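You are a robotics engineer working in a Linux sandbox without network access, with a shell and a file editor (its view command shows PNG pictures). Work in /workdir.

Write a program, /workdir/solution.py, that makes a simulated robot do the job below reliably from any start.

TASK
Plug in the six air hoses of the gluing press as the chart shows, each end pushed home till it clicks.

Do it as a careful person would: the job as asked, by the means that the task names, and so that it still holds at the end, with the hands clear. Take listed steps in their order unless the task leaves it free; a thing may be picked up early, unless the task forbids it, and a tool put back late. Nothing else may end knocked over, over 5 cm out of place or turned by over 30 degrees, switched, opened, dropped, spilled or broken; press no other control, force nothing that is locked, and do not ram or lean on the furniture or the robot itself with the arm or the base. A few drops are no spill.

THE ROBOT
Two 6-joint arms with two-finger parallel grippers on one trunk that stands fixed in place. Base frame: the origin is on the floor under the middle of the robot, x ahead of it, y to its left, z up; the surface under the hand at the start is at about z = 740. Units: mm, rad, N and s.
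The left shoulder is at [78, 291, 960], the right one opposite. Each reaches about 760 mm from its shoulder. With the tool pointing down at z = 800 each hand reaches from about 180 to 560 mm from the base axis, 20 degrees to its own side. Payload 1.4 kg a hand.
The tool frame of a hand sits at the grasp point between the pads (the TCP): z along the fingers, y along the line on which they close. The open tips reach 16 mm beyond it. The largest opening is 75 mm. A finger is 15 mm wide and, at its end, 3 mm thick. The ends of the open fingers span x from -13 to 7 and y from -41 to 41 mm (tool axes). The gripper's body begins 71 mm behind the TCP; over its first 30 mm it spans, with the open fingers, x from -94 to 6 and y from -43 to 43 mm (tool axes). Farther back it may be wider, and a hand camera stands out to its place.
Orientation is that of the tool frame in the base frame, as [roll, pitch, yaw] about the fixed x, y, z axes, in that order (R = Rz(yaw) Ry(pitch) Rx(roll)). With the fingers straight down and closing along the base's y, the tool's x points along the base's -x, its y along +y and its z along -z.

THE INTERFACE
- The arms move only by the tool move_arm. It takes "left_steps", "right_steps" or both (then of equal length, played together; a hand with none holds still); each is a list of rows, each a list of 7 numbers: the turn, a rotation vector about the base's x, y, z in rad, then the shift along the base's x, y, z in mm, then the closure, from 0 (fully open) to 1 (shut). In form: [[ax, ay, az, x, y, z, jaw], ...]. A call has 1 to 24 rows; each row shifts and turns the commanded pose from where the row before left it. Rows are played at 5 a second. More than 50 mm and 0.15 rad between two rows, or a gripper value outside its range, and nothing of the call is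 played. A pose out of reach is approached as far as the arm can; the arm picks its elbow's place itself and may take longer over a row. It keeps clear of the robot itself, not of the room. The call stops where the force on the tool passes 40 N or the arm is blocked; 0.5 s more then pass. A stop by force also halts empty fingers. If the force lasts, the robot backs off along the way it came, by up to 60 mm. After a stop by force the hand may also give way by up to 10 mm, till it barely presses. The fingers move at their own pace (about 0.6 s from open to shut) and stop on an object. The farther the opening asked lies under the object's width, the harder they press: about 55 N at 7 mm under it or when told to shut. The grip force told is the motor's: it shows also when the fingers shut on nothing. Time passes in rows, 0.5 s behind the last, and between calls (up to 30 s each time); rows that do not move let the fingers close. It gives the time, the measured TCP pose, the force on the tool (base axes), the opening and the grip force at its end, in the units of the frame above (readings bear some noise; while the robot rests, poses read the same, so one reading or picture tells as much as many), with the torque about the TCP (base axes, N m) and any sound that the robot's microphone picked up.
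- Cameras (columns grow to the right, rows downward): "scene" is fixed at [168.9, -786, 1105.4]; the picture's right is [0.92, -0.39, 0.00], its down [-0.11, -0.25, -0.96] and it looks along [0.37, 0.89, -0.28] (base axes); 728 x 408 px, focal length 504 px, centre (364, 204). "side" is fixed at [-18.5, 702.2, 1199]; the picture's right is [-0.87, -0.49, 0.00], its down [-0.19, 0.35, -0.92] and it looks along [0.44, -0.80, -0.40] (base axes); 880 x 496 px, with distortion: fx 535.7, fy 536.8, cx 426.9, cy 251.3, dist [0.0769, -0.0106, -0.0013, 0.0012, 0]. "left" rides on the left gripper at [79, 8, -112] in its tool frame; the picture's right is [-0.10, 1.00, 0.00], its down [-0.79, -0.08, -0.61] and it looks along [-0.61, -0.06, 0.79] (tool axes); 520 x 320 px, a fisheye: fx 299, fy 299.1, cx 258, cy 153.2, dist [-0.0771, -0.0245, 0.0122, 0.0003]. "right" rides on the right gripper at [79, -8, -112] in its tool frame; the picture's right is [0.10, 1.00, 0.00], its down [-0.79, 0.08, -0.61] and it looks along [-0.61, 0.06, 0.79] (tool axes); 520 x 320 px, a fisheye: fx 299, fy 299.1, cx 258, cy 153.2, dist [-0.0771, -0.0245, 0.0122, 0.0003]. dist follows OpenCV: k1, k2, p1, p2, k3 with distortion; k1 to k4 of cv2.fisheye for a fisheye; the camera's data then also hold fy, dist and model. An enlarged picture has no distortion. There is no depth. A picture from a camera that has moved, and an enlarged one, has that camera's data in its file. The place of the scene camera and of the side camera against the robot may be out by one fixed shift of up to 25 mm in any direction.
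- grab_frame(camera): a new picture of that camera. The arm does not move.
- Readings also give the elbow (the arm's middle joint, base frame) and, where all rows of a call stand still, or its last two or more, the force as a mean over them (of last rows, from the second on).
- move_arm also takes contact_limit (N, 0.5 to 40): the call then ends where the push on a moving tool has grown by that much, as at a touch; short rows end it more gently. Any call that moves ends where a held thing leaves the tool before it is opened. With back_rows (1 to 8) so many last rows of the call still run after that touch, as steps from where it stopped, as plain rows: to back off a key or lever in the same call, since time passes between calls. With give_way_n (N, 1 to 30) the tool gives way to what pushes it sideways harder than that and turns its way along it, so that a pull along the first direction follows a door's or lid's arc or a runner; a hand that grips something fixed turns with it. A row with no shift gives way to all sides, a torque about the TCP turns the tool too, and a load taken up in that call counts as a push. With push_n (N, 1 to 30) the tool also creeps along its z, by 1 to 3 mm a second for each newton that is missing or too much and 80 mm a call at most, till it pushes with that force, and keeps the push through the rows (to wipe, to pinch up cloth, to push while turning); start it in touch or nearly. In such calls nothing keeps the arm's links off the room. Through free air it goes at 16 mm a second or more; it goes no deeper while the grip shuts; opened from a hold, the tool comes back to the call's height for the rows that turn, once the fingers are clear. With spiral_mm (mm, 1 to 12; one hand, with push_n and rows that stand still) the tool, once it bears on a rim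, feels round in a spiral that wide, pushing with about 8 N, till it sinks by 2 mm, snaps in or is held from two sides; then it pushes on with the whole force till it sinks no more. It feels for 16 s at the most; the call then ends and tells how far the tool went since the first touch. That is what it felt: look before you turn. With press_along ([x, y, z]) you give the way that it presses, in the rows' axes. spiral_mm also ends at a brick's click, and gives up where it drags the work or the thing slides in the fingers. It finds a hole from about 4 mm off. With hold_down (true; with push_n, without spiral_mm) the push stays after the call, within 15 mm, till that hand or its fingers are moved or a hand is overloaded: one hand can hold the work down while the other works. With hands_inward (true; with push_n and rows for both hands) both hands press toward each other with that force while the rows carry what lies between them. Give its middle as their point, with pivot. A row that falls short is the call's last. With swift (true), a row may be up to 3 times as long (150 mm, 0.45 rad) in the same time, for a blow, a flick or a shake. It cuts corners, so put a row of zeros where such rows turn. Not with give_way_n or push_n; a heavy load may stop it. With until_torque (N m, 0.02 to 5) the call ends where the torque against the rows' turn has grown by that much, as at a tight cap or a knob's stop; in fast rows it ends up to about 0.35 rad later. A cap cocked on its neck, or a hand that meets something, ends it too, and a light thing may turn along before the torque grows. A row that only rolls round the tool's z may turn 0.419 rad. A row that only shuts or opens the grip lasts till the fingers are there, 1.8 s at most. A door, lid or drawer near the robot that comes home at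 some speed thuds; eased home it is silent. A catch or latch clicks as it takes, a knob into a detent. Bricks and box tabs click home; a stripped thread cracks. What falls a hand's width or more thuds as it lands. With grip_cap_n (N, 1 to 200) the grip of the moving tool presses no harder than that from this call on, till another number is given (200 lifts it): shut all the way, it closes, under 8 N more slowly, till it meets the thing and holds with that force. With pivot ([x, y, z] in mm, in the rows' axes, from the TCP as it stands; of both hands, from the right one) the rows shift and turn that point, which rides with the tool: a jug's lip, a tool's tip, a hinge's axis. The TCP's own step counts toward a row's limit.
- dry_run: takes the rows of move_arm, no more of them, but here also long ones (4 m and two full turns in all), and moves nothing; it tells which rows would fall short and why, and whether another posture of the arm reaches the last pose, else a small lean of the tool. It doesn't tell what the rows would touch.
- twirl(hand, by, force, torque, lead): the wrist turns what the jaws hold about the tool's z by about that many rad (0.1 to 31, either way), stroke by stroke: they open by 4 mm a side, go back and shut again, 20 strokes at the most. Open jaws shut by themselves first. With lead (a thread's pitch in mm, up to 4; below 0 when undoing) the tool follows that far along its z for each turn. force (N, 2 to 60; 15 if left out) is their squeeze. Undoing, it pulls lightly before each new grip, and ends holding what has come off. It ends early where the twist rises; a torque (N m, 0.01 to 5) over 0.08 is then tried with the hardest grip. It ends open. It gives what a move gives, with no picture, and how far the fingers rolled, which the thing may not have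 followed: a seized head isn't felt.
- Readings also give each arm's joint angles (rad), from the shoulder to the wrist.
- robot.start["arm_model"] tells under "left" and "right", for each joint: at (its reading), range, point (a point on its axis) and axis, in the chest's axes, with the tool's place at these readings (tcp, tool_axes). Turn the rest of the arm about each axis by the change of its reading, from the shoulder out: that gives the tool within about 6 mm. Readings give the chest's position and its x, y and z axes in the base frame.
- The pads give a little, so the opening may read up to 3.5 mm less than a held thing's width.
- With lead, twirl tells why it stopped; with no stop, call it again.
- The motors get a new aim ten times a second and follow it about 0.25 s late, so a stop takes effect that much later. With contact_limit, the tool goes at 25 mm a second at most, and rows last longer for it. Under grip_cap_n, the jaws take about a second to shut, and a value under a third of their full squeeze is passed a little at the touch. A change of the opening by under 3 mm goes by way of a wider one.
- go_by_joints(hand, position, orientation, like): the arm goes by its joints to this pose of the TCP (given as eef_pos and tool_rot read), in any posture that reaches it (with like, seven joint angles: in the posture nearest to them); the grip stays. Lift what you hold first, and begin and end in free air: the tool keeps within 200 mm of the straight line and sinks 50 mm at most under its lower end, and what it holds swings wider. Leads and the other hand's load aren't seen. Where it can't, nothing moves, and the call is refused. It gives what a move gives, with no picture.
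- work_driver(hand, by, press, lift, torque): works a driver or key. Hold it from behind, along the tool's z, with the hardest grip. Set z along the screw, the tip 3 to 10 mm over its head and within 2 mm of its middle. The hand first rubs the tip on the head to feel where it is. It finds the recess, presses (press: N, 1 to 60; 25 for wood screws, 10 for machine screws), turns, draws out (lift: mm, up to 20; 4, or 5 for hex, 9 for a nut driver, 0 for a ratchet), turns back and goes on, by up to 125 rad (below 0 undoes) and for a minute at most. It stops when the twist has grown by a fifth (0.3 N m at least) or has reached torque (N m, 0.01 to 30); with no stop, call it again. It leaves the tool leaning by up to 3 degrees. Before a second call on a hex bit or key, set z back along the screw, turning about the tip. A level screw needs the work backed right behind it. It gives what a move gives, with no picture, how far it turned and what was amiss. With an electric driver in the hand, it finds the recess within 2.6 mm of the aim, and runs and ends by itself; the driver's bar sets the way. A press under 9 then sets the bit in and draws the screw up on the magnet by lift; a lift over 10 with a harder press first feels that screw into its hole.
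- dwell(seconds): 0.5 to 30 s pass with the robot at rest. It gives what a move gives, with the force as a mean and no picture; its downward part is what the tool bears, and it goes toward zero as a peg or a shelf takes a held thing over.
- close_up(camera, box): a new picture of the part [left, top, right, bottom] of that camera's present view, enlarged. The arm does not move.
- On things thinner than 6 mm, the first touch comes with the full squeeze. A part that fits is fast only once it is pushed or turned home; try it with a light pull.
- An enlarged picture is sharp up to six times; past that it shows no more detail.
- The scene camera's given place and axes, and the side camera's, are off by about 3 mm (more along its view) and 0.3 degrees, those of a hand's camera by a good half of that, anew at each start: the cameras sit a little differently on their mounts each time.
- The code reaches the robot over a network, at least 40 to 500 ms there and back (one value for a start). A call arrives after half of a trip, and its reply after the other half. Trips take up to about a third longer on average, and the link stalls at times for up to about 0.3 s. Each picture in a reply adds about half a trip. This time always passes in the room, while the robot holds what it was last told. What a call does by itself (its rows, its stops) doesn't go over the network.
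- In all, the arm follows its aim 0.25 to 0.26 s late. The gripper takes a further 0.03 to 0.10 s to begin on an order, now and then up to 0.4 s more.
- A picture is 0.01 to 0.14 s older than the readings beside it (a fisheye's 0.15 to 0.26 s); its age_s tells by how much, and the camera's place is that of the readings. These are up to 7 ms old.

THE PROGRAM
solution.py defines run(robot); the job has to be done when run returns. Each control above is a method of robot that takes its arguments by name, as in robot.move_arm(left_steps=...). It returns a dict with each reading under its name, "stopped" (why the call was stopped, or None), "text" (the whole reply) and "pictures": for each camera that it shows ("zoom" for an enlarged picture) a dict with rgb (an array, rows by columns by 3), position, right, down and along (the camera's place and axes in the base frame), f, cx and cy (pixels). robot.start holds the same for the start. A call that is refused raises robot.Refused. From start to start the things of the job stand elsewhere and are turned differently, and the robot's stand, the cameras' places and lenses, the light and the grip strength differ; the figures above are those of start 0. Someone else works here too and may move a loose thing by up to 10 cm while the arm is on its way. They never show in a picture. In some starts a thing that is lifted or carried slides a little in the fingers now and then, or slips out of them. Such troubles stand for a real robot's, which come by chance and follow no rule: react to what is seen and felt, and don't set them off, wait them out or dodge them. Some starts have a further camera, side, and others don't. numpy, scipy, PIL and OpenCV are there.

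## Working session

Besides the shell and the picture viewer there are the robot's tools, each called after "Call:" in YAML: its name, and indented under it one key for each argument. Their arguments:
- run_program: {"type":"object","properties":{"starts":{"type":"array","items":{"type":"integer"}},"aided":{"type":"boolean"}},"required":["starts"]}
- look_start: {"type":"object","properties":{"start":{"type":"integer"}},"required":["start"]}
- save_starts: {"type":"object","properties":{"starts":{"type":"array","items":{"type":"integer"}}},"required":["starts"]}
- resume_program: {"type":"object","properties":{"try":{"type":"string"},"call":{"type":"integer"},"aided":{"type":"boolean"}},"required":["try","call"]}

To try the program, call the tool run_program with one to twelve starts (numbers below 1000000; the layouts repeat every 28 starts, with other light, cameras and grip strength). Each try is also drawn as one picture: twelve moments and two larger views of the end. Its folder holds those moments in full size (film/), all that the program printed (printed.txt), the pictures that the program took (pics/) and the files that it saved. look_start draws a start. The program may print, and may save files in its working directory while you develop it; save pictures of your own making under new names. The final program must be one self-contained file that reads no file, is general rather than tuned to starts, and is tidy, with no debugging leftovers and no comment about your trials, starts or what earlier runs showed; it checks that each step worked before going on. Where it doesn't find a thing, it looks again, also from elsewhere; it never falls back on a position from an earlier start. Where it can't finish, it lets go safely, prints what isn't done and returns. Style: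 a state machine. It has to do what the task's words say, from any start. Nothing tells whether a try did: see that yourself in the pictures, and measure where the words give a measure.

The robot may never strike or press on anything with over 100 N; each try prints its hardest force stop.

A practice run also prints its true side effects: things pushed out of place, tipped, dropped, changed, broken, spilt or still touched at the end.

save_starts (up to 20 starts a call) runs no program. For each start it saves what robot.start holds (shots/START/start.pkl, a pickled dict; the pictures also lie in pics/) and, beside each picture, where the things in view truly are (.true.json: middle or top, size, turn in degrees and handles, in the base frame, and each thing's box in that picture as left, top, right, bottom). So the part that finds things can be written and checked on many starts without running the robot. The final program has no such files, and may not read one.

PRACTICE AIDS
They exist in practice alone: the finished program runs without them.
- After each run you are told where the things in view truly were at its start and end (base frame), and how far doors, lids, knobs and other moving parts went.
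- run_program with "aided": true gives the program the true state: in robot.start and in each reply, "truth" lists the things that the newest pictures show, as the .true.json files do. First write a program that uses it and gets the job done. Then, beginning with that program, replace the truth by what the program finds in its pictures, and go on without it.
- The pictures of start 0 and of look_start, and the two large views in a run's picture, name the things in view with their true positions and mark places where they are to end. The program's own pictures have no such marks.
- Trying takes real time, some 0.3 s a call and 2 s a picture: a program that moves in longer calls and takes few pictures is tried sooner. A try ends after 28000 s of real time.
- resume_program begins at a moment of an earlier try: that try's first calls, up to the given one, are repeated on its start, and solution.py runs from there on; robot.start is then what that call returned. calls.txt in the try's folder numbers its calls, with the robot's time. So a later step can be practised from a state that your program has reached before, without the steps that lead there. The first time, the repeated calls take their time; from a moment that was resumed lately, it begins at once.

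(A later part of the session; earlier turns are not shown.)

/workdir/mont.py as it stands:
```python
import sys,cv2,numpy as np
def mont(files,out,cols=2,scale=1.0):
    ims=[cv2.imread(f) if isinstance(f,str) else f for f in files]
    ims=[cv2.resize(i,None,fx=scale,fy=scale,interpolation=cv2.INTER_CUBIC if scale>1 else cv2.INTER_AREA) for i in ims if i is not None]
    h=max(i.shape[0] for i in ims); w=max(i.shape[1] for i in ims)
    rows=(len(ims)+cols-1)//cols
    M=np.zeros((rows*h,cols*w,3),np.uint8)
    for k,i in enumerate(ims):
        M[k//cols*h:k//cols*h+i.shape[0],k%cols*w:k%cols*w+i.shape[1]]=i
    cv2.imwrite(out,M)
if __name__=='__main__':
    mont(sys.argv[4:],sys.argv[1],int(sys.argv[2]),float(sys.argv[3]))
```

View /workdir/tmp/a.png

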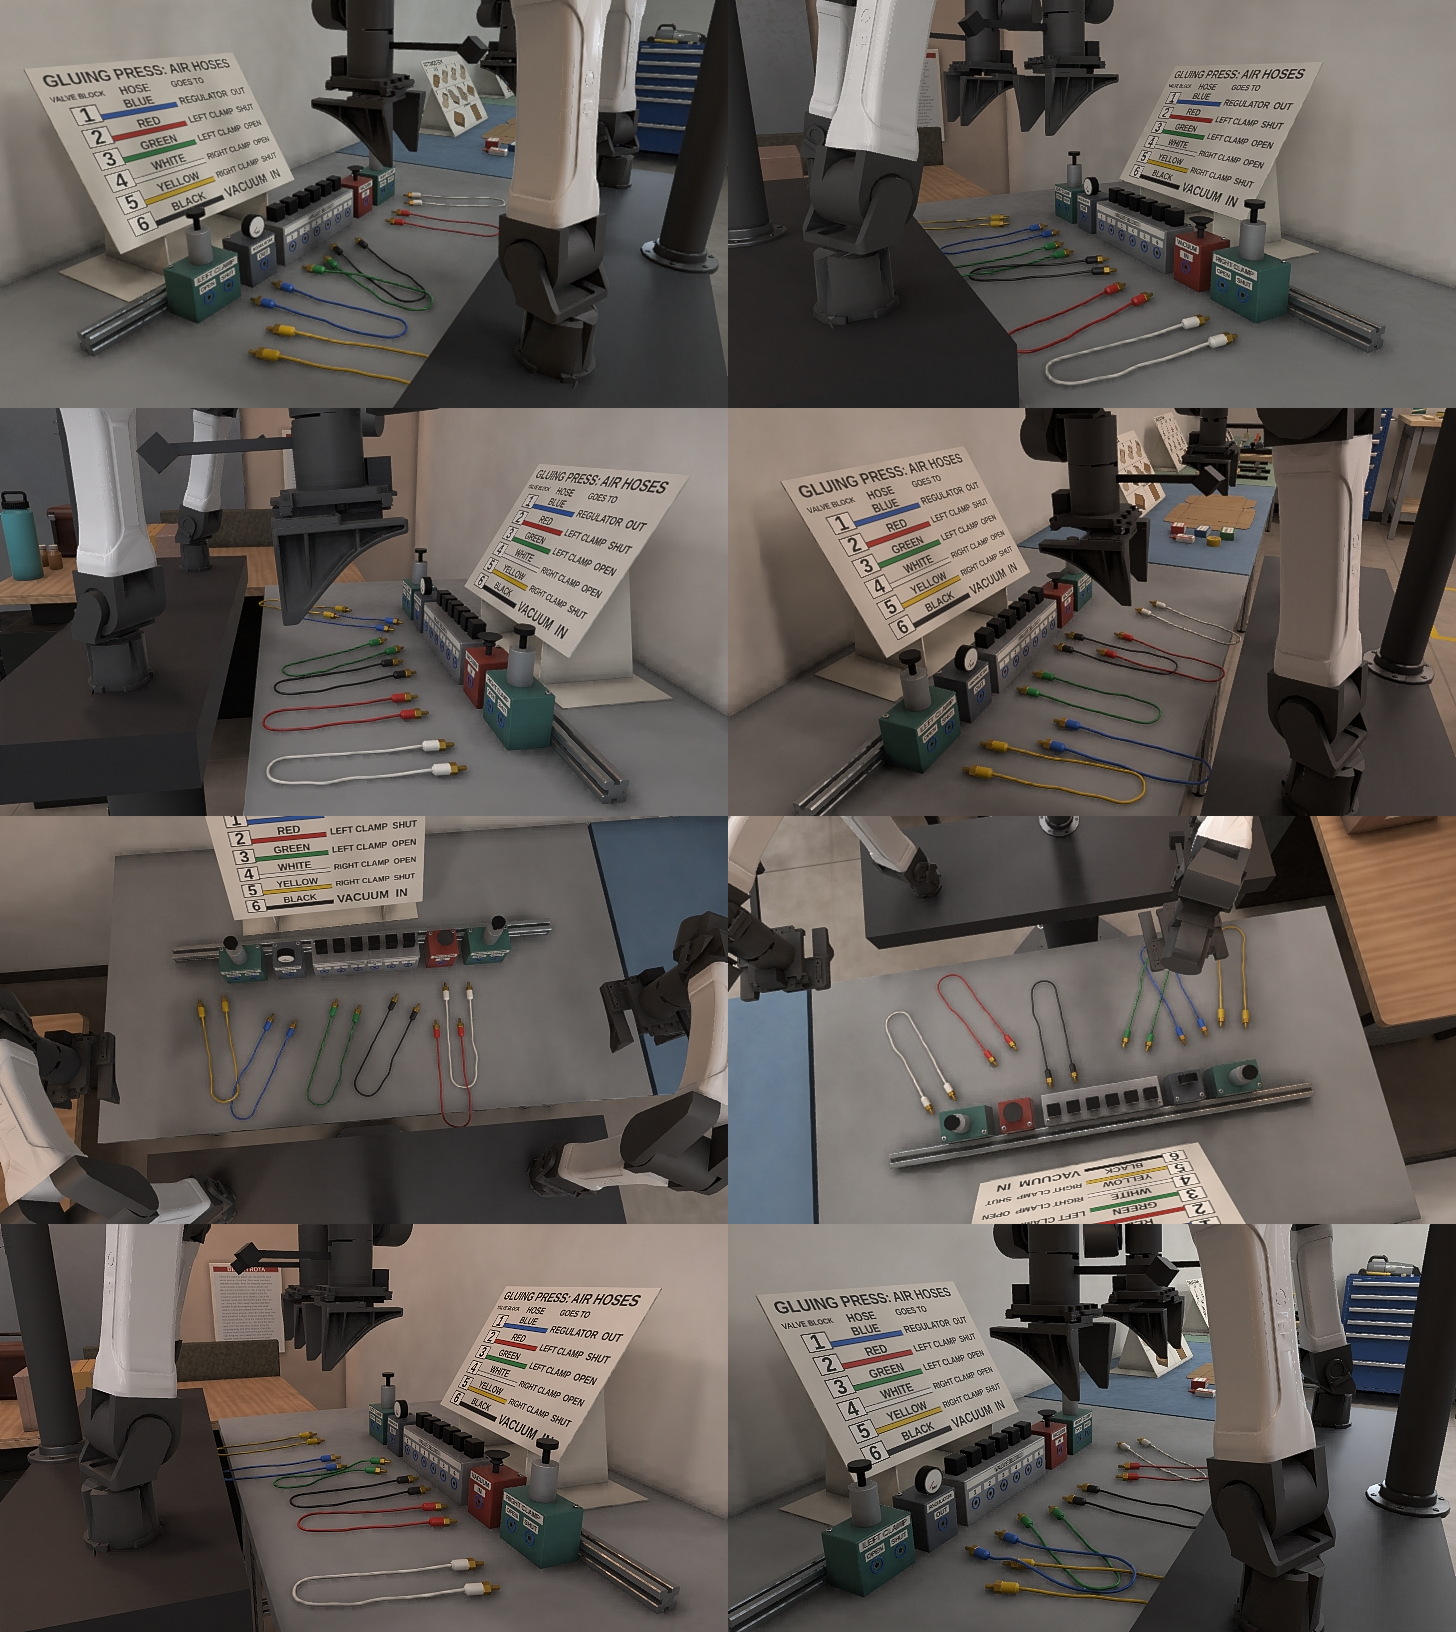

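View /workdir/tmp/b.png

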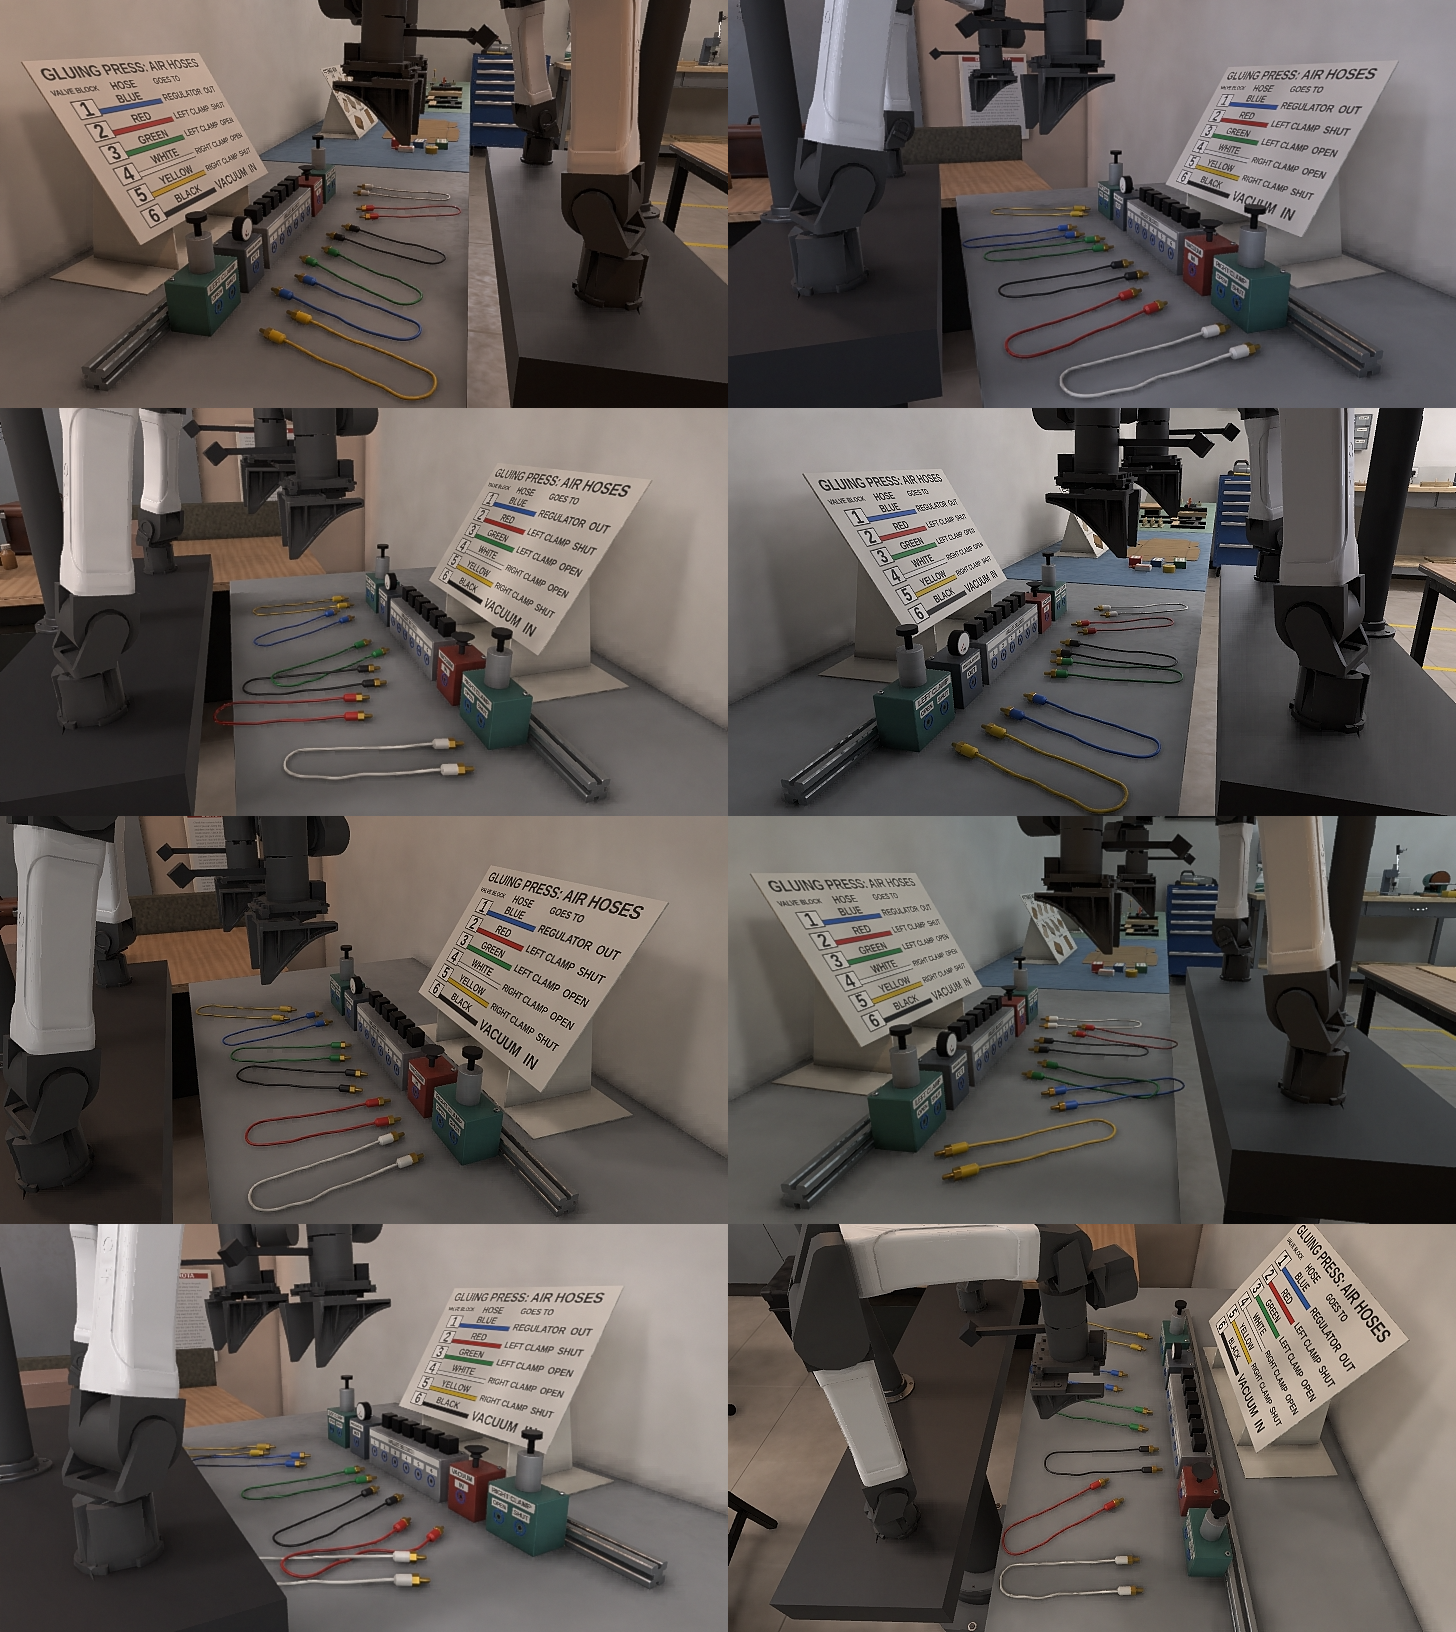

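View /workdir/tmp/c.png

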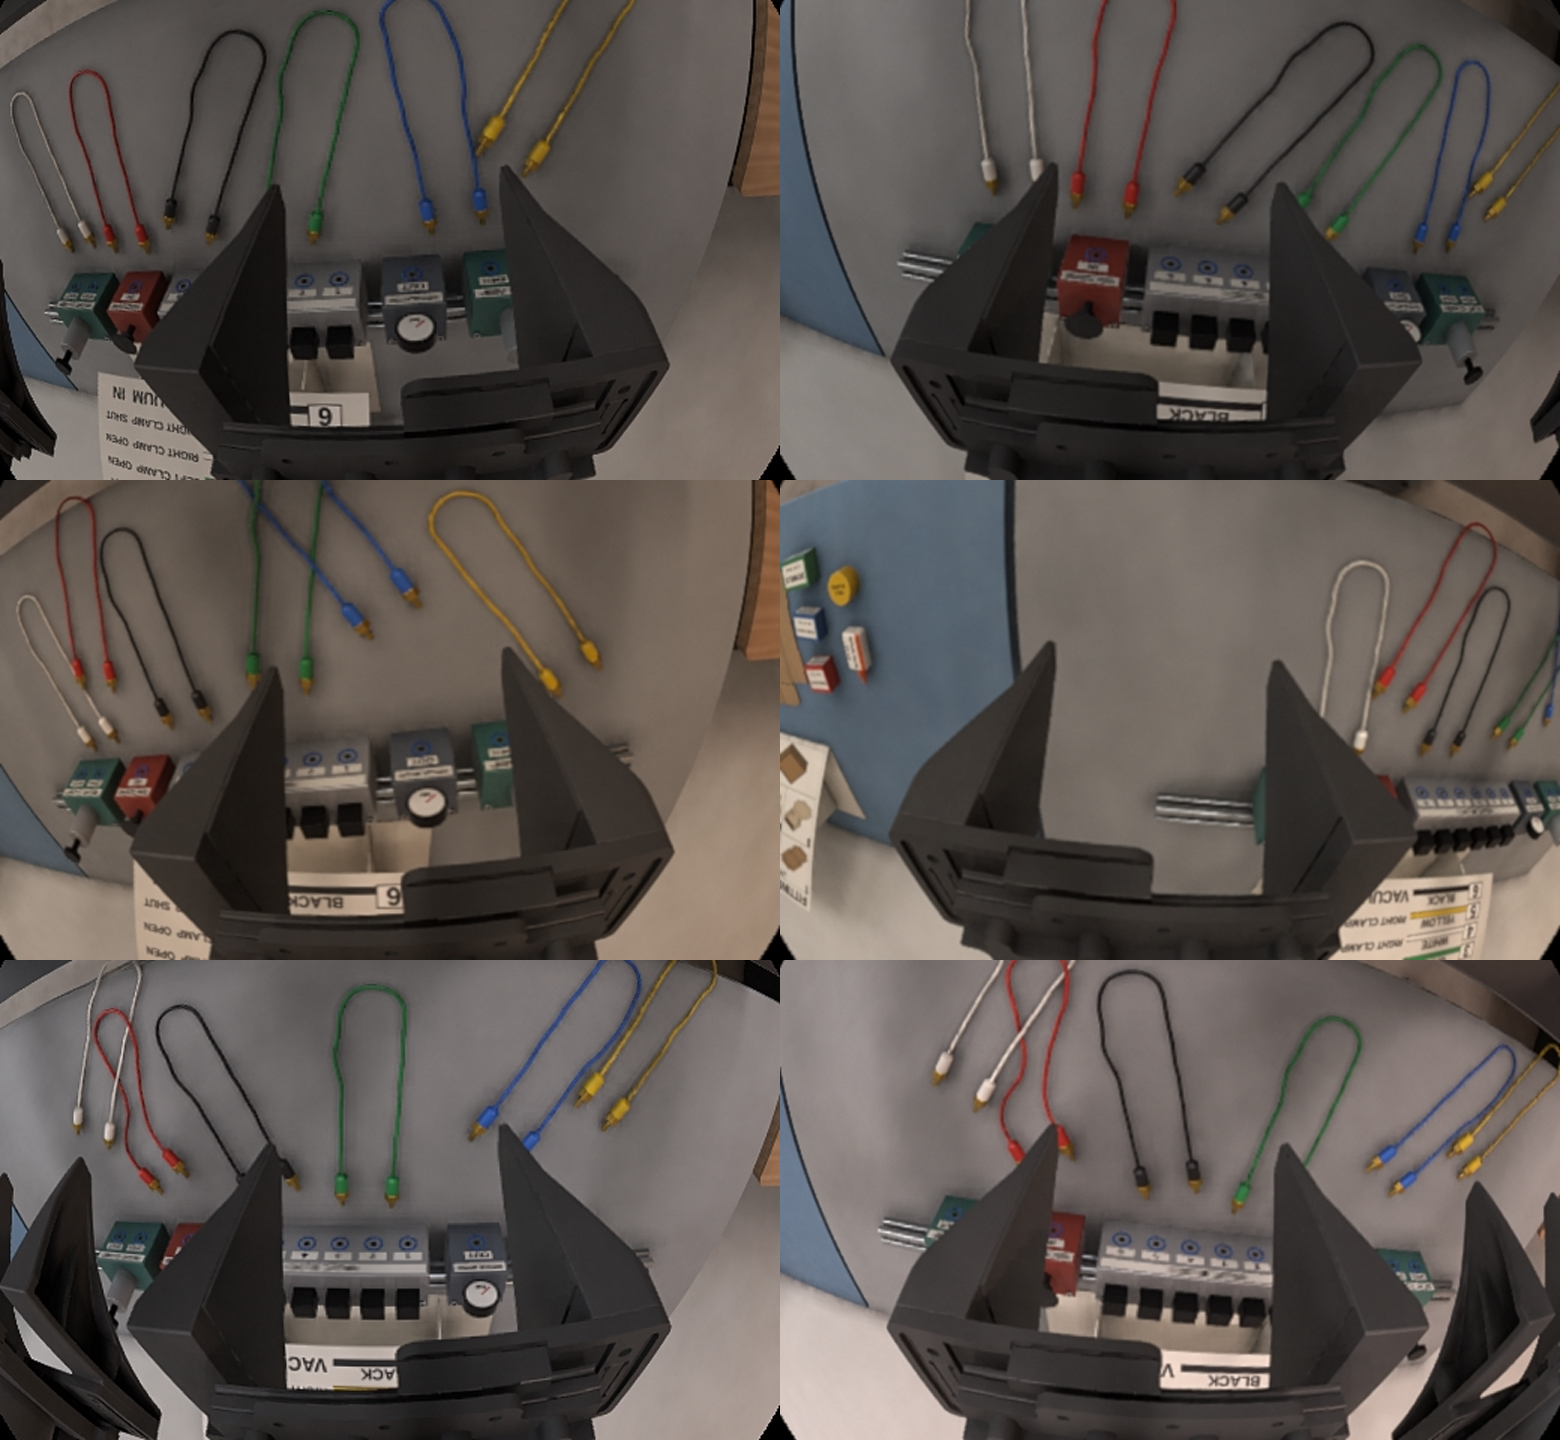

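```bash
cd /workdir; python3 -c "
import pickle,json,glob,numpy as np
names=set()
for s in range(32):
    d=pickle.load(open(f'shots/{s}/start.pkl','rb'))
    th={}
    for f in glob.glob(f'shots/{s}/pics/*.true.json'):
        j=json.load(open(f))
        for k in j: names.add(k)
        for t in j['things']:
            names.add(t['name']); th[(t['name'],tuple(t.get('centre',t.get('top',[0]))))]=t
    P=np.array([k[1] for k in th if 'plug' in k[0]])
    print(s,d['left_eef_pos'],d['left_tool_rot'],d['right_eef_pos'],d['right_tool_rot'],d['chest position'],list(d['pictures']),len(P),P.min(0),P.max(0))
print(names)
"
python3 -c "
import json
for c in ['left','right','side']:
  for t in json.load(open(f'/workdir/shots/2/pics/000_{c}.true.json'))['things']:
    if 'hose' not in t['name']: print(c,t)
"
```

```text
0 [296.8, 154.7, 1002.4] [-3.142, 0.004, 3.138] [312.6, -120.3, 1002.2] [3.141, 0.007, -3.137] [-0.1, 0.1, 960.0] ['scene', 'right', 'left', 'side'] 10 [ 395. -206.  747.] [485. 289. 747.]
1 [297.2, 151.4, 1002.1] [-3.135, 0.0, 3.138] [261.4, -457.4, 1000.9] [-3.13, 0.002, 3.136] [-0.1, 0.0, 960.1] ['scene', 'right', 'left', 'side'] 10 [ 369. -227.  747.] [489. 352. 747.]
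2 [256.3, 91.3, 1002.5] [3.14, -0.007, 3.136] [257.2, -95.2, 1001.9] [-3.14, 0.005, -3.137] [-0.0, -0.0, 960.0] ['scene', 'right', 'left', 'side'] 10 [ 354. -222.  747.] [481. 299. 747.]
3 [307.5, 133.5, 1002.3] [3.137, 0.005, 3.138] [308.8, -125.1, 1002.8] [3.138, -0.004, -3.136] [0.3, 0.0, 960.1] ['scene', 'right', 'left', 'side'] 10 [ 381. -191.  747.] [498. 334. 747.]
4 [261.2, 84.1, 1002.3] [-3.138, 0.007, 3.136] [311.0, -123.9, 1002.3] [-3.14, 0.003, -3.136] [-0.1, 0.0, 960.2] ['scene', 'right', 'left', 'side'] 10 [ 386. -196.  747.] [469. 331. 747.]
5 [259.1, 460.6, 1000.3] [3.131, 0.0, -3.138] [247.0, -119.1, 1030.4] [-3.14, 0.005, -3.138] [-0.2, 0.1, 960.1] ['scene', 'right', 'left', 'side'] 10 [ 392. -172.  747.] [486. 309. 747.]
6 [302.0, 142.4, 1002.4] [-3.135, 0.001, 3.136] [262.7, -456.5, 1025.0] [-3.133, 0.0, 3.138] [0.0, 0.1, 960.0] ['scene', 'right', 'left', 'side'] 10 [ 392. -217.  747.] [496. 334. 747.]
7 [253.2, 101.8, 1026.2] [-3.135, 0.0, 3.136] [305.1, -135.9, 1002.4] [3.136, 0.002, -3.138] [-0.0, -0.0, 960.1] ['scene', 'right', 'left', 'side'] 10 [ 412. -202.  747.] [483. 290. 747.]
8 [258.9, 87.6, 1000.9] [-3.138, -0.004, 3.138] [257.6, -461.7, 1000.4] [-3.133, -0.001, 3.138] [0.0, -0.1, 960.0] ['scene', 'right', 'left', 'side'] 10 [ 410. -236.  747.] [454. 312. 747.]
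9 [248.2, 112.7, 1033.2] [-3.133, 0.0, 3.136] [310.3, -124.9, 1002.2] [3.14, 0.006, -3.138] [0.0, -0.0, 960.0] ['scene', 'right', 'left', 'side'] 10 [ 424. -236.  747.] [466. 332. 747.]
10 [294.3, 157.2, 1002.2] [-3.133, 0.0, 3.136] [262.0, -456.3, 1002.0] [-3.132, -0.002, 3.136] [-0.1, 0.0, 960.0] ['scene', 'right', 'left', 'side'] 10 [ 380. -217.  747.] [494. 330. 747.]
11 [311.2, 119.9, 1002.1] [-3.134, 0.0, 3.134] [259.5, -88.7, 1001.9] [-3.14, 0.005, -3.136] [-0.0, -0.1, 960.0] ['scene', 'right', 'left', 'side'] 10 [ 414. -211.  747.] [488. 315. 747.]
12 [298.8, 148.5, 1002.3] [-3.135, -0.002, 3.136] [304.0, -138.6, 1002.3] [3.135, 0.002, -3.136] [-0.0, -0.1, 960.2] ['scene', 'right', 'left', 'side'] 10 [ 352. -235.  747.] [491. 322. 747.]
13 [298.6, 149.1, 1002.1] [-3.137, 0.0, 3.136] [310.0, -127.5, 1002.2] [-3.14, 0.005, -3.136] [0.0, -0.1, 960.1] ['scene', 'right', 'left', 'side'] 10 [ 430. -224.  747.] [481. 296. 747.]
14 [296.7, 154.5, 1002.3] [-3.14, 0.003, 3.136] [257.5, -94.5, 1002.0] [3.14, 0.005, -3.139] [-0.1, -0.1, 959.9] ['scene', 'right', 'left', 'side'] 10 [ 386. -231.  747.] [485. 341. 747.]
15 [312.3, 121.7, 1002.2] [3.14, 0.007, 3.136] [259.9, -86.3, 1002.0] [3.14, 0.003, -3.139] [0.1, 0.1, 959.9] ['scene', 'right', 'left', 'side'] 10 [ 371. -200.  747.] [488. 290. 747.]
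16 [289.7, 165.8, 1002.3] [-3.136, 0.0, 3.137] [265.6, -451.9, 1000.0] [-3.135, -0.002, 3.136] [-0.0, -0.1, 959.9] ['scene', 'right', 'left', 'side'] 10 [ 402. -215.  747.] [490. 322. 748.]
17 [259.9, 85.4, 1002.1] [-3.138, 0.002, 3.136] [313.2, -120.0, 1002.2] [-3.14, 0.007, -3.138] [0.0, -0.2, 960.0] ['scene', 'right', 'left', 'side'] 10 [ 386. -202.  747.] [463. 328. 747.]
18 [305.4, 135.0, 1002.3] [-3.135, 0.0, 3.138] [259.2, -459.4, 1002.0] [-3.131, 0.0, 3.135] [0.0, -0.2, 959.8] ['scene', 'right', 'left', 'side'] 10 [ 359. -226.  747.] [492. 304. 747.]
19 [290.9, 163.2, 1002.1] [-3.131, 0.001, 3.138] [263.0, -456.4, 1001.1] [-3.131, 0.0, 3.136] [-0.0, -0.2, 960.0] ['scene', 'right', 'left', 'side'] 10 [ 395. -154.  747.] [495. 285. 747.]
20 [250.3, 469.4, 999.5] [3.133, 0.0, -3.136] [268.9, -449.9, 1000.0] [-3.133, 0.002, 3.136] [-0.1, -0.0, 960.0] ['scene', 'right', 'left', 'side'] 10 [ 386. -210.  747.] [487. 371. 747.]
21 [298.5, 150.0, 1002.4] [-3.135, 0.002, 3.138] [263.6, -455.1, 1026.6] [-3.131, -0.002, 3.135] [-0.2, -0.1, 960.1] ['scene', 'right', 'left', 'side'] 10 [ 407. -228.  747.] [497. 335. 747.]
22 [313.9, 118.8, 1002.1] [3.14, 0.009, 3.138] [301.1, -144.0, 1002.3] [3.136, -0.002, -3.138] [0.1, 0.1, 960.0] ['scene', 'right', 'left', 'side'] 10 [ 391. -180.  747.] [496. 334. 747.]
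23 [302.3, 145.4, 1002.2] [-3.142, 0.007, 3.138] [303.4, -139.3, 1002.3] [3.131, 0.003, -3.138] [-0.1, -0.1, 960.0] ['scene', 'right', 'left', 'side'] 10 [ 385. -219.  747.] [470. 226. 747.]
24 [296.5, 155.8, 1002.4] [3.14, 0.005, 3.137] [306.7, -134.8, 1002.1] [-3.14, 0.005, -3.137] [0.1, -0.0, 960.0] ['scene', 'right', 'left', 'side'] 10 [ 415. -215.  747.] [482. 297. 747.]
25 [261.6, 457.0, 998.6] [3.131, 0.0, -3.137] [305.4, -135.7, 1002.7] [3.135, 0.002, -3.138] [-0.1, -0.1, 960.0] ['scene', 'right', 'left', 'side'] 10 [ 423. -236.  747.] [497. 321. 747.]
26 [255.6, 94.3, 1030.6] [-3.131, 0.0, 3.136] [300.5, -144.8, 1002.5] [3.135, 0.0, -3.136] [0.1, 0.1, 960.1] ['scene', 'right', 'left', 'side'] 10 [ 382. -213.  747.] [481. 331. 747.]
27 [297.8, 150.7, 1002.2] [-3.136, 0.0, 3.137] [254.7, -100.9, 1029.1] [-3.141, 0.005, -3.136] [0.1, -0.0, 960.1] ['scene', 'right', 'left', 'side'] 10 [ 436. -221.  747.] [478. 296. 747.]
28 [289.6, 167.4, 1001.8] [3.141, 0.003, 3.136] [306.7, -134.8, 1002.2] [-3.14, 0.007, -3.137] [0.0, 0.1, 959.9] ['scene', 'right', 'left', 'side'] 10 [ 395. -206.  747.] [485. 289. 747.]
29 [300.7, 147.7, 1002.2] [3.14, 0.006, 3.138] [261.7, -457.3, 1000.5] [-3.129, 0.0, 3.136] [0.1, -0.0, 960.0] ['scene', 'right', 'left', 'side'] 10 [ 369. -227.  747.] [489. 352. 747.]
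30 [256.8, 89.5, 1002.2] [3.14, -0.009, 3.137] [305.1, -138.4, 1002.1] [-3.138, 0.005, -3.136] [0.1, 0.0, 960.1] ['scene', 'right', 'left', 'side'] 10 [ 354. -222.  747.] [481. 299. 747.]
31 [261.5, 457.2, 1001.9] [3.136, 0.002, -3.136] [294.7, -158.0, 1002.4] [3.14, 0.001, -3.136] [-0.0, 0.1, 960.0] ['scene', 'right', 'left', 'side'] 10 [ 381. -191.  747.] [498. 334. 747.]
{'black air hose', 'green air hose', 'red air hose', 'white air hose', 'blue air hose', 'time_s', 'blue hose plug', 'black hose plug', 'things', 'yellow air hose', 'red hose plug', 'green hose plug', 'yellow hose plug'}
```

Call:
look_start:
  start: 20

```text
time_s: 0.0
left_eef_pos: [250.3, 469.4, 999.5]
left_tool_rot: [3.133, 0.0, -3.136]
left_wrist_force: [0.6, 0.7, 0.3]
left_ft_torque: [-0.01, 0.0, 0.0]
left_finger_gap: 75.3
left_grasp_force: 0.0
left_joint angles: [-0.623, 0.061, 0.0, 1.684, 1.391, 1.578, -0.618]
left_elbow: [88.9, 318.9, 1221.8]
right_eef_pos: [268.9, -449.9, 1000.0]
right_tool_rot: [-3.133, 0.002, 3.136]
right_wrist_force: [0.2, 0.4, -0.8]
right_ft_torque: [-0.05, 0.01, -0.02]
right_finger_gap: 75.0
right_grasp_force: 0.1
right_joint angles: [-0.532, 0.08, 0.0, 1.663, 1.393, 1.578, -0.527]
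right_elbow: [95.0, -319.3, 1224.5]
chest position: [-0.1, -0.0, 960.0]
chest axes: [[1.0, 0.0, 0.0], [0.0, 1.0, 0.0], [0.0, 0.0, 1.0]]
pictures: runs/003_start20/pics/000_scene.png, runs/003_start20/pics/000_right.png, runs/003_start20/pics/000_left.png, runs/003_start20/pics/000_side.png
```

```bash
cd /workdir; cat > kin.py <<'E'
import numpy as np, pickle
from scipy.spatial.transform import Rotation as Rot
def rv(v): return Rot.from_rotvec(v).as_matrix()
def tool(yaw,pitch,roll=0):
    "yaw: heading of the plug, pitch: lean forward from straight down (deg)"
    R0=np.diag([-1.,1,-1])
    return rv([0,0,np.radians(yaw)])@rv([np.radians(roll),0,0])@rv([0,-np.radians(pitch),0])@R0
class Arm:
    def __init__(s,m,chest):
        s.idx=[0,1,3,4,5,6]
        s.at=np.array(m['at'])[s.idx]; s.rng=np.array(m['range'])[s.idx]
        s.pt=np.array(m['point'])[s.idx]+chest; s.ax=np.array(m['axis'])[s.idx]
        s.ax/=np.linalg.norm(s.ax,axis=1)[:,None]
        s.p0=np.array(m['tcp'])+chest; s.R0=np.array(m['tool_axes']).T
        u,_,v=np.linalg.svd(s.R0); s.R0=u@v
    def fk(s,q):
        R=np.eye(3); t=np.zeros(3); A=[];P=[]
        for i in range(6):
            A.append(R@s.ax[i]); P.append(R@s.pt[i]+t)
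            r=rv(s.ax[i]*(q[i]-s.at[i]))
            t=t+R@(s.pt[i]-r@s.pt[i]); R=R@r
        return R@s.p0+t,R@s.R0,np.array(A),np.array(P)
    def ik(s,p,R,q=None):
        q=s.at.copy() if q is None else q.copy()
        for it in range(80):
            pp,RR,A,P=s.fk(q)
            e=np.r_[(p-pp)/300,Rot.from_matrix(R@RR.T).as_rotvec()]
            if np.linalg.norm(e)<1e-4: break
            J=np.vstack([np.cross(A,pp-P).T/300,A.T])
            dq=J.T@np.linalg.solve(J@J.T+1e-3*np.eye(6),e)
            dq*=min(1,0.4/np.abs(dq).max())
            q=np.clip(q+dq,s.rng[:,0],s.rng[:,1])
        return q,np.linalg.norm(e)
if __name__=='__main__':
    d=pickle.load(open('shots/0/start.pkl','rb'))
    a=Arm(d['arm_model']['left'],np.array(d['chest position']))
    np.set_printoptions(precision=2,suppress=True,linewidth=200)
    print(a.fk(np.array(d['left_joint angles'])[a.idx])[:2])
    for pitch in (0,20,30,45):
      for yaw in (0,):
        print('pitch',pitch,'yaw',yaw)
        for x in (300,360,420,480,540):
            print(x,' '.join('%4d'%(y) if a.ik(np.array([x,y,770.]),tool(yaw,pitch))[1]<2e-3 else '   .' for y in range(400,-351,-50)))
    for y in (300,100,-50,-150,-250):
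        print(y,a.ik(np.array([530,y,775.]),tool(0,30)))
E
python3 kin.py
```

```text
(array([ 296.93,  155.12, 1001.99]), array([[-1.,  0.,  0.],
       [ 0.,  1.,  0.],
       [-0.,  0., -1.]]))
pitch 0 yaw 0
300  400  350  300  250  200  150  100   50    0  -50 -100 -150    .    .    .    .
360  400  350  300  250  200  150  100   50    0  -50 -100    .    .    .    .    .
420  400  350  300  250  200  150  100   50    0    .    .    .    .    .    .    .
480  400  350  300  250  200  150  100   50    .    .    .    .    .    .    .    .
540  400  350  300  250  200    .    .    .    .    .    .    .    .    .    .    .
pitch 20 yaw 0
300  400  350  300  250  200  150  100   50    0  -50 -100 -150    .    .    .    .
360  400  350  300  250  200  150  100   50    0  -50 -100 -150    .    .    .    .
420  400  350  300  250  200  150  100   50    0  -50 -100    .    .    .    .    .
480  400  350  300  250  200  150  100   50    0  -50    .    .    .    .    .    .
540  400  350  300  250  200  150  100   50    0    .    .    .    .    .    .    .
pitch 30 yaw 0
300  400  350  300  250  200  150  100   50    0  -50 -100 -150 -200    .    .    .
360  400  350  300  250  200  150  100   50    0  -50 -100 -150    .    .    .    .
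420  400  350  300  250  200  150  100   50    0  -50 -100 -150    .    .    .    .
480  400  350  300  250  200  150  100   50    0  -50 -100    .    .    .    .    .
540  400  350  300  250  200  150  100   50    0  -50    .    .    .    .    .    .
pitch 45 yaw 0
300  400  350    .  250  200  150  100   50    0  -50 -100 -150 -200    .    .    .
360  400  350  300  250  200  150  100   50    0  -50 -100 -150 -200    .    .    .
420  400  350  300  250  200  150  100   50    0  -50 -100 -150    .    .    .    .
480  400  350  300  250  200  150  100   50    0  -50 -100 -150    .    .    .    .
540  400  350  300  250  200  150  100   50    0  -50 -100    .    .    .    .    .
300 (array([0.  , 0.7 , 1.78, 0.14, 1.57, 0.  ]), np.float64(8.708596814302398e-05))
100 (array([0.44, 0.85, 1.49, 0.32, 1.79, 0.39]), np.float64(1.2115710485910446e-05))
-50 (array([0.69, 1.25, 0.7 , 0.78, 1.89, 0.62]), np.float64(5.541088590490788e-05))
-150 (array([0.81, 1.39, 0.43, 0.91, 1.94, 0.74]), np.float64(0.18282365075595597))
-250 (array([0.91, 1.52, 0.21, 0.95, 1.97, 0.81]), np.float64(0.39774133996673966))
```

```bash
cd /workdir; cat > solution.py <<'E'
import numpy as np, pickle, time, os
from scipy.spatial.transform import Rotation as Rot
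def rv(v): return Rot.from_rotvec(v).as_matrix()
def tool(yaw,pitch,roll=0):
    R0=np.diag([-1.,1,-1])
    return rv([0,0,np.radians(yaw)])@rv([np.radians(roll),0,0])@rv([0,-np.radians(pitch),0])@R0
def run(robot):
    print(os.getcwd(), os.path.exists('/workdir/kin.py'), [a for a in dir(robot) if not a.startswith('_')])
    st=robot.start
    cmd={h:(np.array(st[h+'_eef_pos']),Rot.from_euler('xyz',st[h+'_tool_rot']).as_matrix()) for h in ('left','right')}
    log=[]
    def go(h,p,R,jaw=0):
        p0,R0=cmd[h]; p=np.array(p,float)
        w=Rot.from_matrix(R@R0.T).as_rotvec(); d=p-p0
        n=int(max(1,np.ceil(np.linalg.norm(d)/35),np.ceil(np.linalg.norm(w)/0.12)))
        t=time.time()
        r=robot.move_arm(**{h+'_steps':[list(w/n)+list(d/n)+[jaw]]*n})
        cmd[h]=(p,R)
        print('go',h,p,time.time()-t,list(r['pictures'])); print(r['text'])
        return r
    def pic(c,box=None):
        t=time.time()
        r=robot.grab_frame(camera=c) if box is None else robot.close_up(camera=c,box=box)
        print('pic',c,box,time.time()-t,list(r)); print(r['text'])
        for k,p in r['pictures'].items(): print(k,{a:(b if a!='rgb' else b.shape) for a,b in p.items()})
        log.append(r)
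    go('right',[300,-350,950],tool(0,20))
    go('left',[420,150,860],tool(0,30))
    pic('left')
    pic('left',[130,40,390,200])
    go('left',[480,30,800],tool(0,30))
    pic('left')
    pic('left',[190,100,330,200])
    pic('scene',[300,150,560,360])
    go('left',[480,220,800],tool(0,30))
    pic('left')
    pic('left',[190,100,330,200])
    go('left',[400,220,800],tool(0,30))
    pic('left')
    pickle.dump(log,open('log.pkl','wb'))
E
```

```text
(no output)
```

Call:
run_program:
  starts: [0]
  aided: true

```text
start 0: the program ran to its end; ended at 10 s after 13 calls; force stops 0; side effects: none; picture: runs/004_start0/film.png
truly, at the start (base frame, mm): yellow air hose middle [297.0, 329.0, 743.0]; yellow hose plug middle [422.0, 289.0, 747.0], turned -120.0 degrees; yellow hose plug middle [395.0, 242.0, 747.0], turned -120.0 degrees; blue air hose middle [351.0, 191.0, 743.0]; blue hose plug middle [474.0, 236.0, 747.0], turned -82.0 degrees; blue hose plug middle [482.0, 183.0, 747.0], turned -82.0 degrees; green air hose middle [356.0, 82.0, 743.0]; green hose plug middle [485.0, 65.0, 747.0], turned -109.0 degrees; green hose plug middle [467.0, 14.0, 747.0], turned -109.0 degrees; black air hose middle [353.0, -12.0, 743.0]; black hose plug middle [477.0, -53.0, 747.0], turned -120.0 degrees; black hose plug middle [450.0, -99.0, 747.0], turned -120.0 degrees; red air hose middle [351.0, -168.0, 743.0]; red hose plug middle [481.0, -153.0, 747.0], turned -95.0 degrees; red hose plug middle [476.0, -206.0, 747.0], turned -95.0 degrees; white air hose middle [341.0, -286.0, 743.0]
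truly, at the end (base frame, mm): yellow air hose middle [297.0, 329.0, 743.0]; yellow hose plug middle [422.0, 289.0, 747.0], turned -120.0 degrees; yellow hose plug middle [395.0, 242.0, 747.0], turned -120.0 degrees; blue air hose middle [351.0, 191.0, 743.0]; blue hose plug middle [474.0, 236.0, 747.0], turned -82.0 degrees; blue hose plug middle [482.0, 183.0, 747.0], turned -82.0 degrees; green air hose middle [356.0, 82.0, 743.0]; green hose plug middle [485.0, 65.0, 747.0], turned -109.0 degrees; green hose plug middle [467.0, 14.0, 747.0], turned -109.0 degrees; black air hose middle [353.0, -12.0, 743.0]; black hose plug middle [477.0, -53.0, 747.0], turned -120.0 degrees; black hose plug middle [450.0, -99.0, 747.0], turned -120.0 degrees; red air hose middle [351.0, -168.0, 743.0]; red hose plug middle [481.0, -153.0, 747.0], turned -95.0 degrees; red hose plug middle [476.0, -206.0, 747.0], turned -95.0 degrees; white air hose middle [341.0, -286.0, 743.0]
right_wrist_force: [0.2, -0.6, 0.7]
right_ft_torque: [0.02, 0.07, -0.02]
right_finger_gap: 74.9
right_grasp_force: 0.0
right_joint angles: [-0.223, -0.25, 0.0, 2.155, 0.899, 1.497, -0.208]
right_elbow: [16.6, -291.0, 1215.4]
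left joints allow a turn about the tool's z of: [2.269, -1.92]
chest position: [-0.1, 0.1, 960.0]
chest axes: [[1.0, 0.0, 0.0], [0.0, 1.0, 0.0], [0.0, 0.0, 1.0]]
pic left None 1.4849748611450195 ['stopped', 'text', 'taken', 'truth', 'pictures']
taken
left {'position': array([355.4, 226.4, 856.2]), 'right': array([0.0807, 0.9955, 0.0493]), 'down': array([ 0.3792, -0.0764,  0.9222]), 'along': array([ 0.9218, -0.0556, -0.3837]), 'f': 299.0, 'cx': 258.0, 'cy': 153.2, 'fy': 299.1, 'dist': array([-0.0771, -0.0245,  0.0122,  0.0003]), 'model': 'fisheye', 'age_s': 0.221, 'rgb': (320, 520, 3)}
pic left [190, 100, 330, 200] 1.2320396900177002 ['stopped', 'text', '3.58 times; it has an f, cx and cy of its own', 'truth', 'pictures']
3.58 times; it has an f, cx and cy of its own
zoom {'position': array([355.4, 226.4, 856.2]), 'right': array([0.0803, 0.9955, 0.0496]), 'down': array([ 0.3791, -0.0765,  0.9222]), 'along': array([ 0.9219, -0.0552, -0.3836]), 'f': 1070.4, 'cx': 252.0, 'cy': 271.9, 'age_s': 0.241, 'rgb': (520, 520, 3)}
go left [400. 220. 800.] 1.165377140045166 []
time_s: 9.4
left_eef_pos: [399.3, 221.1, 799.1]
left_tool_rot: [-3.138, 0.518, 3.138]
left_wrist_force: [2.8, -1.1, -1.4]
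left_ft_torque: [-0.01, 0.06, -0.02]
left_finger_gap: 75.2
left_grasp_force: 0.1
left_joint angles: [0.258, 0.291, 0.0, 2.33, 0.016, 1.693, 0.222]
left_elbow: [152.5, 275.3, 1209.4]
right_eef_pos: [299.4, -351.2, 950.2]
right_tool_rot: [-3.142, 0.344, 3.14]
right_wrist_force: [0.2, -0.3, -0.4]
right_ft_torque: [0.0, 0.05, 0.01]
right_finger_gap: 74.9
right_grasp_force: 0.1
right_joint angles: [-0.223, -0.25, 0.0, 2.155, 0.899, 1.497, -0.208]
right_elbow: [16.6, -291.0, 1215.4]
left joints allow a turn about the tool's z of: [2.443, -1.92]
chest position: [-0.1, 0.1, 960.0]
chest axes: [[1.0, 0.0, 0.0], [0.0, 1.0, 0.0], [0.0, 0.0, 1.0]]
pic left None 1.4652915000915527 ['stopped', 'text', 'taken', 'truth', 'pictures']
taken
left {'position': array([275.4, 229.4, 857.8]), 'right': array([0.0917, 0.9947, 0.0451]), 'down': array([ 0.38  , -0.0767,  0.9219]), 'along': array([ 0.9205, -0.0674, -0.385 ]), 'f': 299.0, 'cx': 258.0, 'cy': 153.2, 'fy': 299.1, 'dist': array([-0.0771, -0.0245,  0.0122,  0.0003]), 'model': 'fisheye', 'age_s': 0.246, 'rgb': (320, 520, 3)}
```

```bash
cd /workdir; ls -R runs/004_start0 | head -60; head -70 runs/004_start0/printed.txt | cut -c1-400; cat runs/004_start0/calls.txt
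```

```text
runs/004_start0:
calls.txt
film
film.png
log.pkl
pics
printed.txt
solution.py

runs/004_start0/film:
00_0s.png
01_0s.png
02_0s.png
03_6s.png
04_6s.png
05_6s.png
06_6s.png
07_6s.png
08_6s.png
09_10s.png
10_10s.png
11_10s.png

runs/004_start0/pics:
000_left.json
000_left.png
000_right.json
000_right.png
000_scene.json
000_scene.png
000_side.json
000_side.png
003_left.json
003_left.png
004_zoom.json
004_zoom.png
007_left.json
007_left.png
008_zoom.json
008_zoom.png
009_zoom.json
009_zoom.png
011_left.json
011_left.png
012_zoom.json
012_zoom.png
014_left.json
014_left.png
/workdir/runs/004_start0 True ['Refused', 'start']
go right [ 300. -350.  950.] 1.6630587577819824 []
time_s: 2.0
left_eef_pos: [296.8, 154.6, 1002.4]
left_tool_rot: [-3.142, 0.004, 3.138]
left_wrist_force: [-0.3, 0.1, 0.4]
left_ft_torque: [0.01, 0.0, 0.01]
left_finger_gap: 75.2
left_grasp_force: 0.1
left_joint angles: [0.478, 0.168, 0.0, 1.555, 1.415, 1.573, 0.475]
left_elbow: [118.1, 271.1, 1221.2]
right_eef_pos: [299.4, -351.0, 950.4]
right_tool_rot: [-3.142, 0.344, 3.141]
right_wrist_force: [1.4, -0.1, 0.9]
right_ft_torque: [-0.01, 0.01, -0.06]
right_finger_gap: 74.9
right_grasp_force: 0.0
right_joint angles: [-0.222, -0.25, 0.0, 2.155, 0.899, 1.497, -0.209]
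right_elbow: [16.6, -291.0, 1215.4]
right joints allow a turn about the tool's z of: [2.443, -1.92]
chest position: [-0.1, 0.1, 960.0]
chest axes: [[1.0, 0.0, 0.0], [0.0, 1.0, 0.0], [0.0, 0.0, 1.0]]
go left [420. 150. 860.] 1.4149317741394043 []
time_s: 3.8
left_eef_pos: [417.9, 151.0, 860.9]
left_tool_rot: [-3.132, 0.522, -3.136]
left_wrist_force: [-0.9, 0.0, 0.4]
left_ft_torque: [-0.01, 0.02, 0.0]
left_finger_gap: 75.2
left_grasp_force: 0.1
left_joint angles: [0.44, 0.271, 0.0, 2.044, 0.342, 1.778, 0.393]
left_elbow: [143.5, 259.7, 1216.5]
right_eef_pos: [299.4, -351.3, 950.3]
right_tool_rot: [-3.142, 0.344, 3.14]
right_wrist_force: [0.0, -0.1, 0.0]
right_ft_torque: [0.0, 0.07, 0.01]
right_finger_gap: 74.9
right_grasp_force: 0.1
right_joint angles: [-0.223, -0.25, 0.0, 2.155, 0.899, 1.497, -0.208]
right_elbow: [16.6, -291.0, 1215.4]
left joints allow a turn about the tool's z of: [2.443, -1.571]
chest position: [-0.1, 0.1, 960.0]
chest axes: [[1.0, 0.0, 0.0], [0.0, 1.0, 0.0], [0.0, 0.0, 1.0]]
pic left None 2.1276071071624756 ['stopped', 'text', 'taken', 'truth', 'pictures']
taken
left {'position': array([294.2, 158.9, 918.5]), 'right': array([0.0844, 0.9957, 0.0395]), 'down': array([ 0.3761, -0.0686,  0.924 ]), 'along': array([ 0.9228, -0.0632, -0.3802]), 'f': 299.0, 'cx': 258.0, 'cy': 153.2, 'fy': 299.1, 'dist': array([-0.0771, -0.0245,  0.0122,  0.0003]), 'model': 'fisheye', 'age_s': 0.225, 'rgb': (320, 520, 3)}
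pic left [130, 40, 390, 200] 1.834850549697876 ['stopped', 'text', '1.71 times; it has an f, cx and cy of its own', 'truth', 'pictures']
1.71 times; it has an f, cx and cy of its own
zoom {'position': array([294.2, 158.9, 918.5]), 'right': array([0.0844, 0.9957, 0.0395]), 'down': array([ 0.3763, -0.0685,  0.924 ]), 'along': array([ 0.9227, -0.0631, -0.3804]), 'f': 510.5, 'cx': 255.0, 'cy': 329.3, 'age_s': 0.221, 'rgb': (520, 520, 3)}
go left [480.  30. 800.] 1.65083646774292 []
time_s: 5.6
left_eef_pos: [479.3, 29.2, 799.2]
left_tool_rot: [-3.133, 0.526, 3.14]
left_wrist_force: [-3.0, 2.5, 0.2]
left_ft_torque: [0.0, 0.02, -0.06]
left_finger_gap: 75.2
left_grasp_force: 0.0
left_joint angles: [0.625, 0.777, 0.0, 1.513, 0.405, 1.859, 0.553]
left_elbow: [224.4, 178.5, 1148.4]
right_eef_pos: [299.4, -351.3, 950.2]
right_tool_rot: [-3.142, 0.344, 3.14]
right_wrist_force: [0.3, -0.1, 0.2]
right_ft_torque: [0.01, -0.01, -0.04]
right_finger_gap: 74.9
right_grasp_force: 0.1
right_joint angles: [-0.223, -0.25, 0.0, 2.155, 0.899, 1.497, -0.208]
right_elbow: [16.6, -291.0, 1215.4]
left joints allow a turn about the tool's z of: [2.618, -1.396]
chest position: [-0.1, 0.1, 960.0]
chest axes: [[1.0, 0.0, 0.0], [0.0, 1.0, 0.0], [0.0, 0.0, 1.0]]
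1 2.0 s move_arm
2 3.8 s move_arm
3 3.8 s grab_frame
4 4.0 s close_up
5 5.6 s move_arm
6 5.7 s grab_frame
7 5.8 s close_up
8 5.9 s close_up
9 8.0 s move_arm
10 8.1 s grab_frame
11 8.2 s close_up
12 9.4 s move_arm
13 9.5 s grab_frame
```

```bash
cd /workdir; p=runs/004_start0/pics; python3 mont.py tmp/a.png 3 1 $p/003_left.png $p/007_left.png $p/011_left.png  $p/004_zoom.png $p/008_zoom.png $p/012_zoom.png $p/009_zoom.png $p/014_left.png
```

```text
(no output)
```

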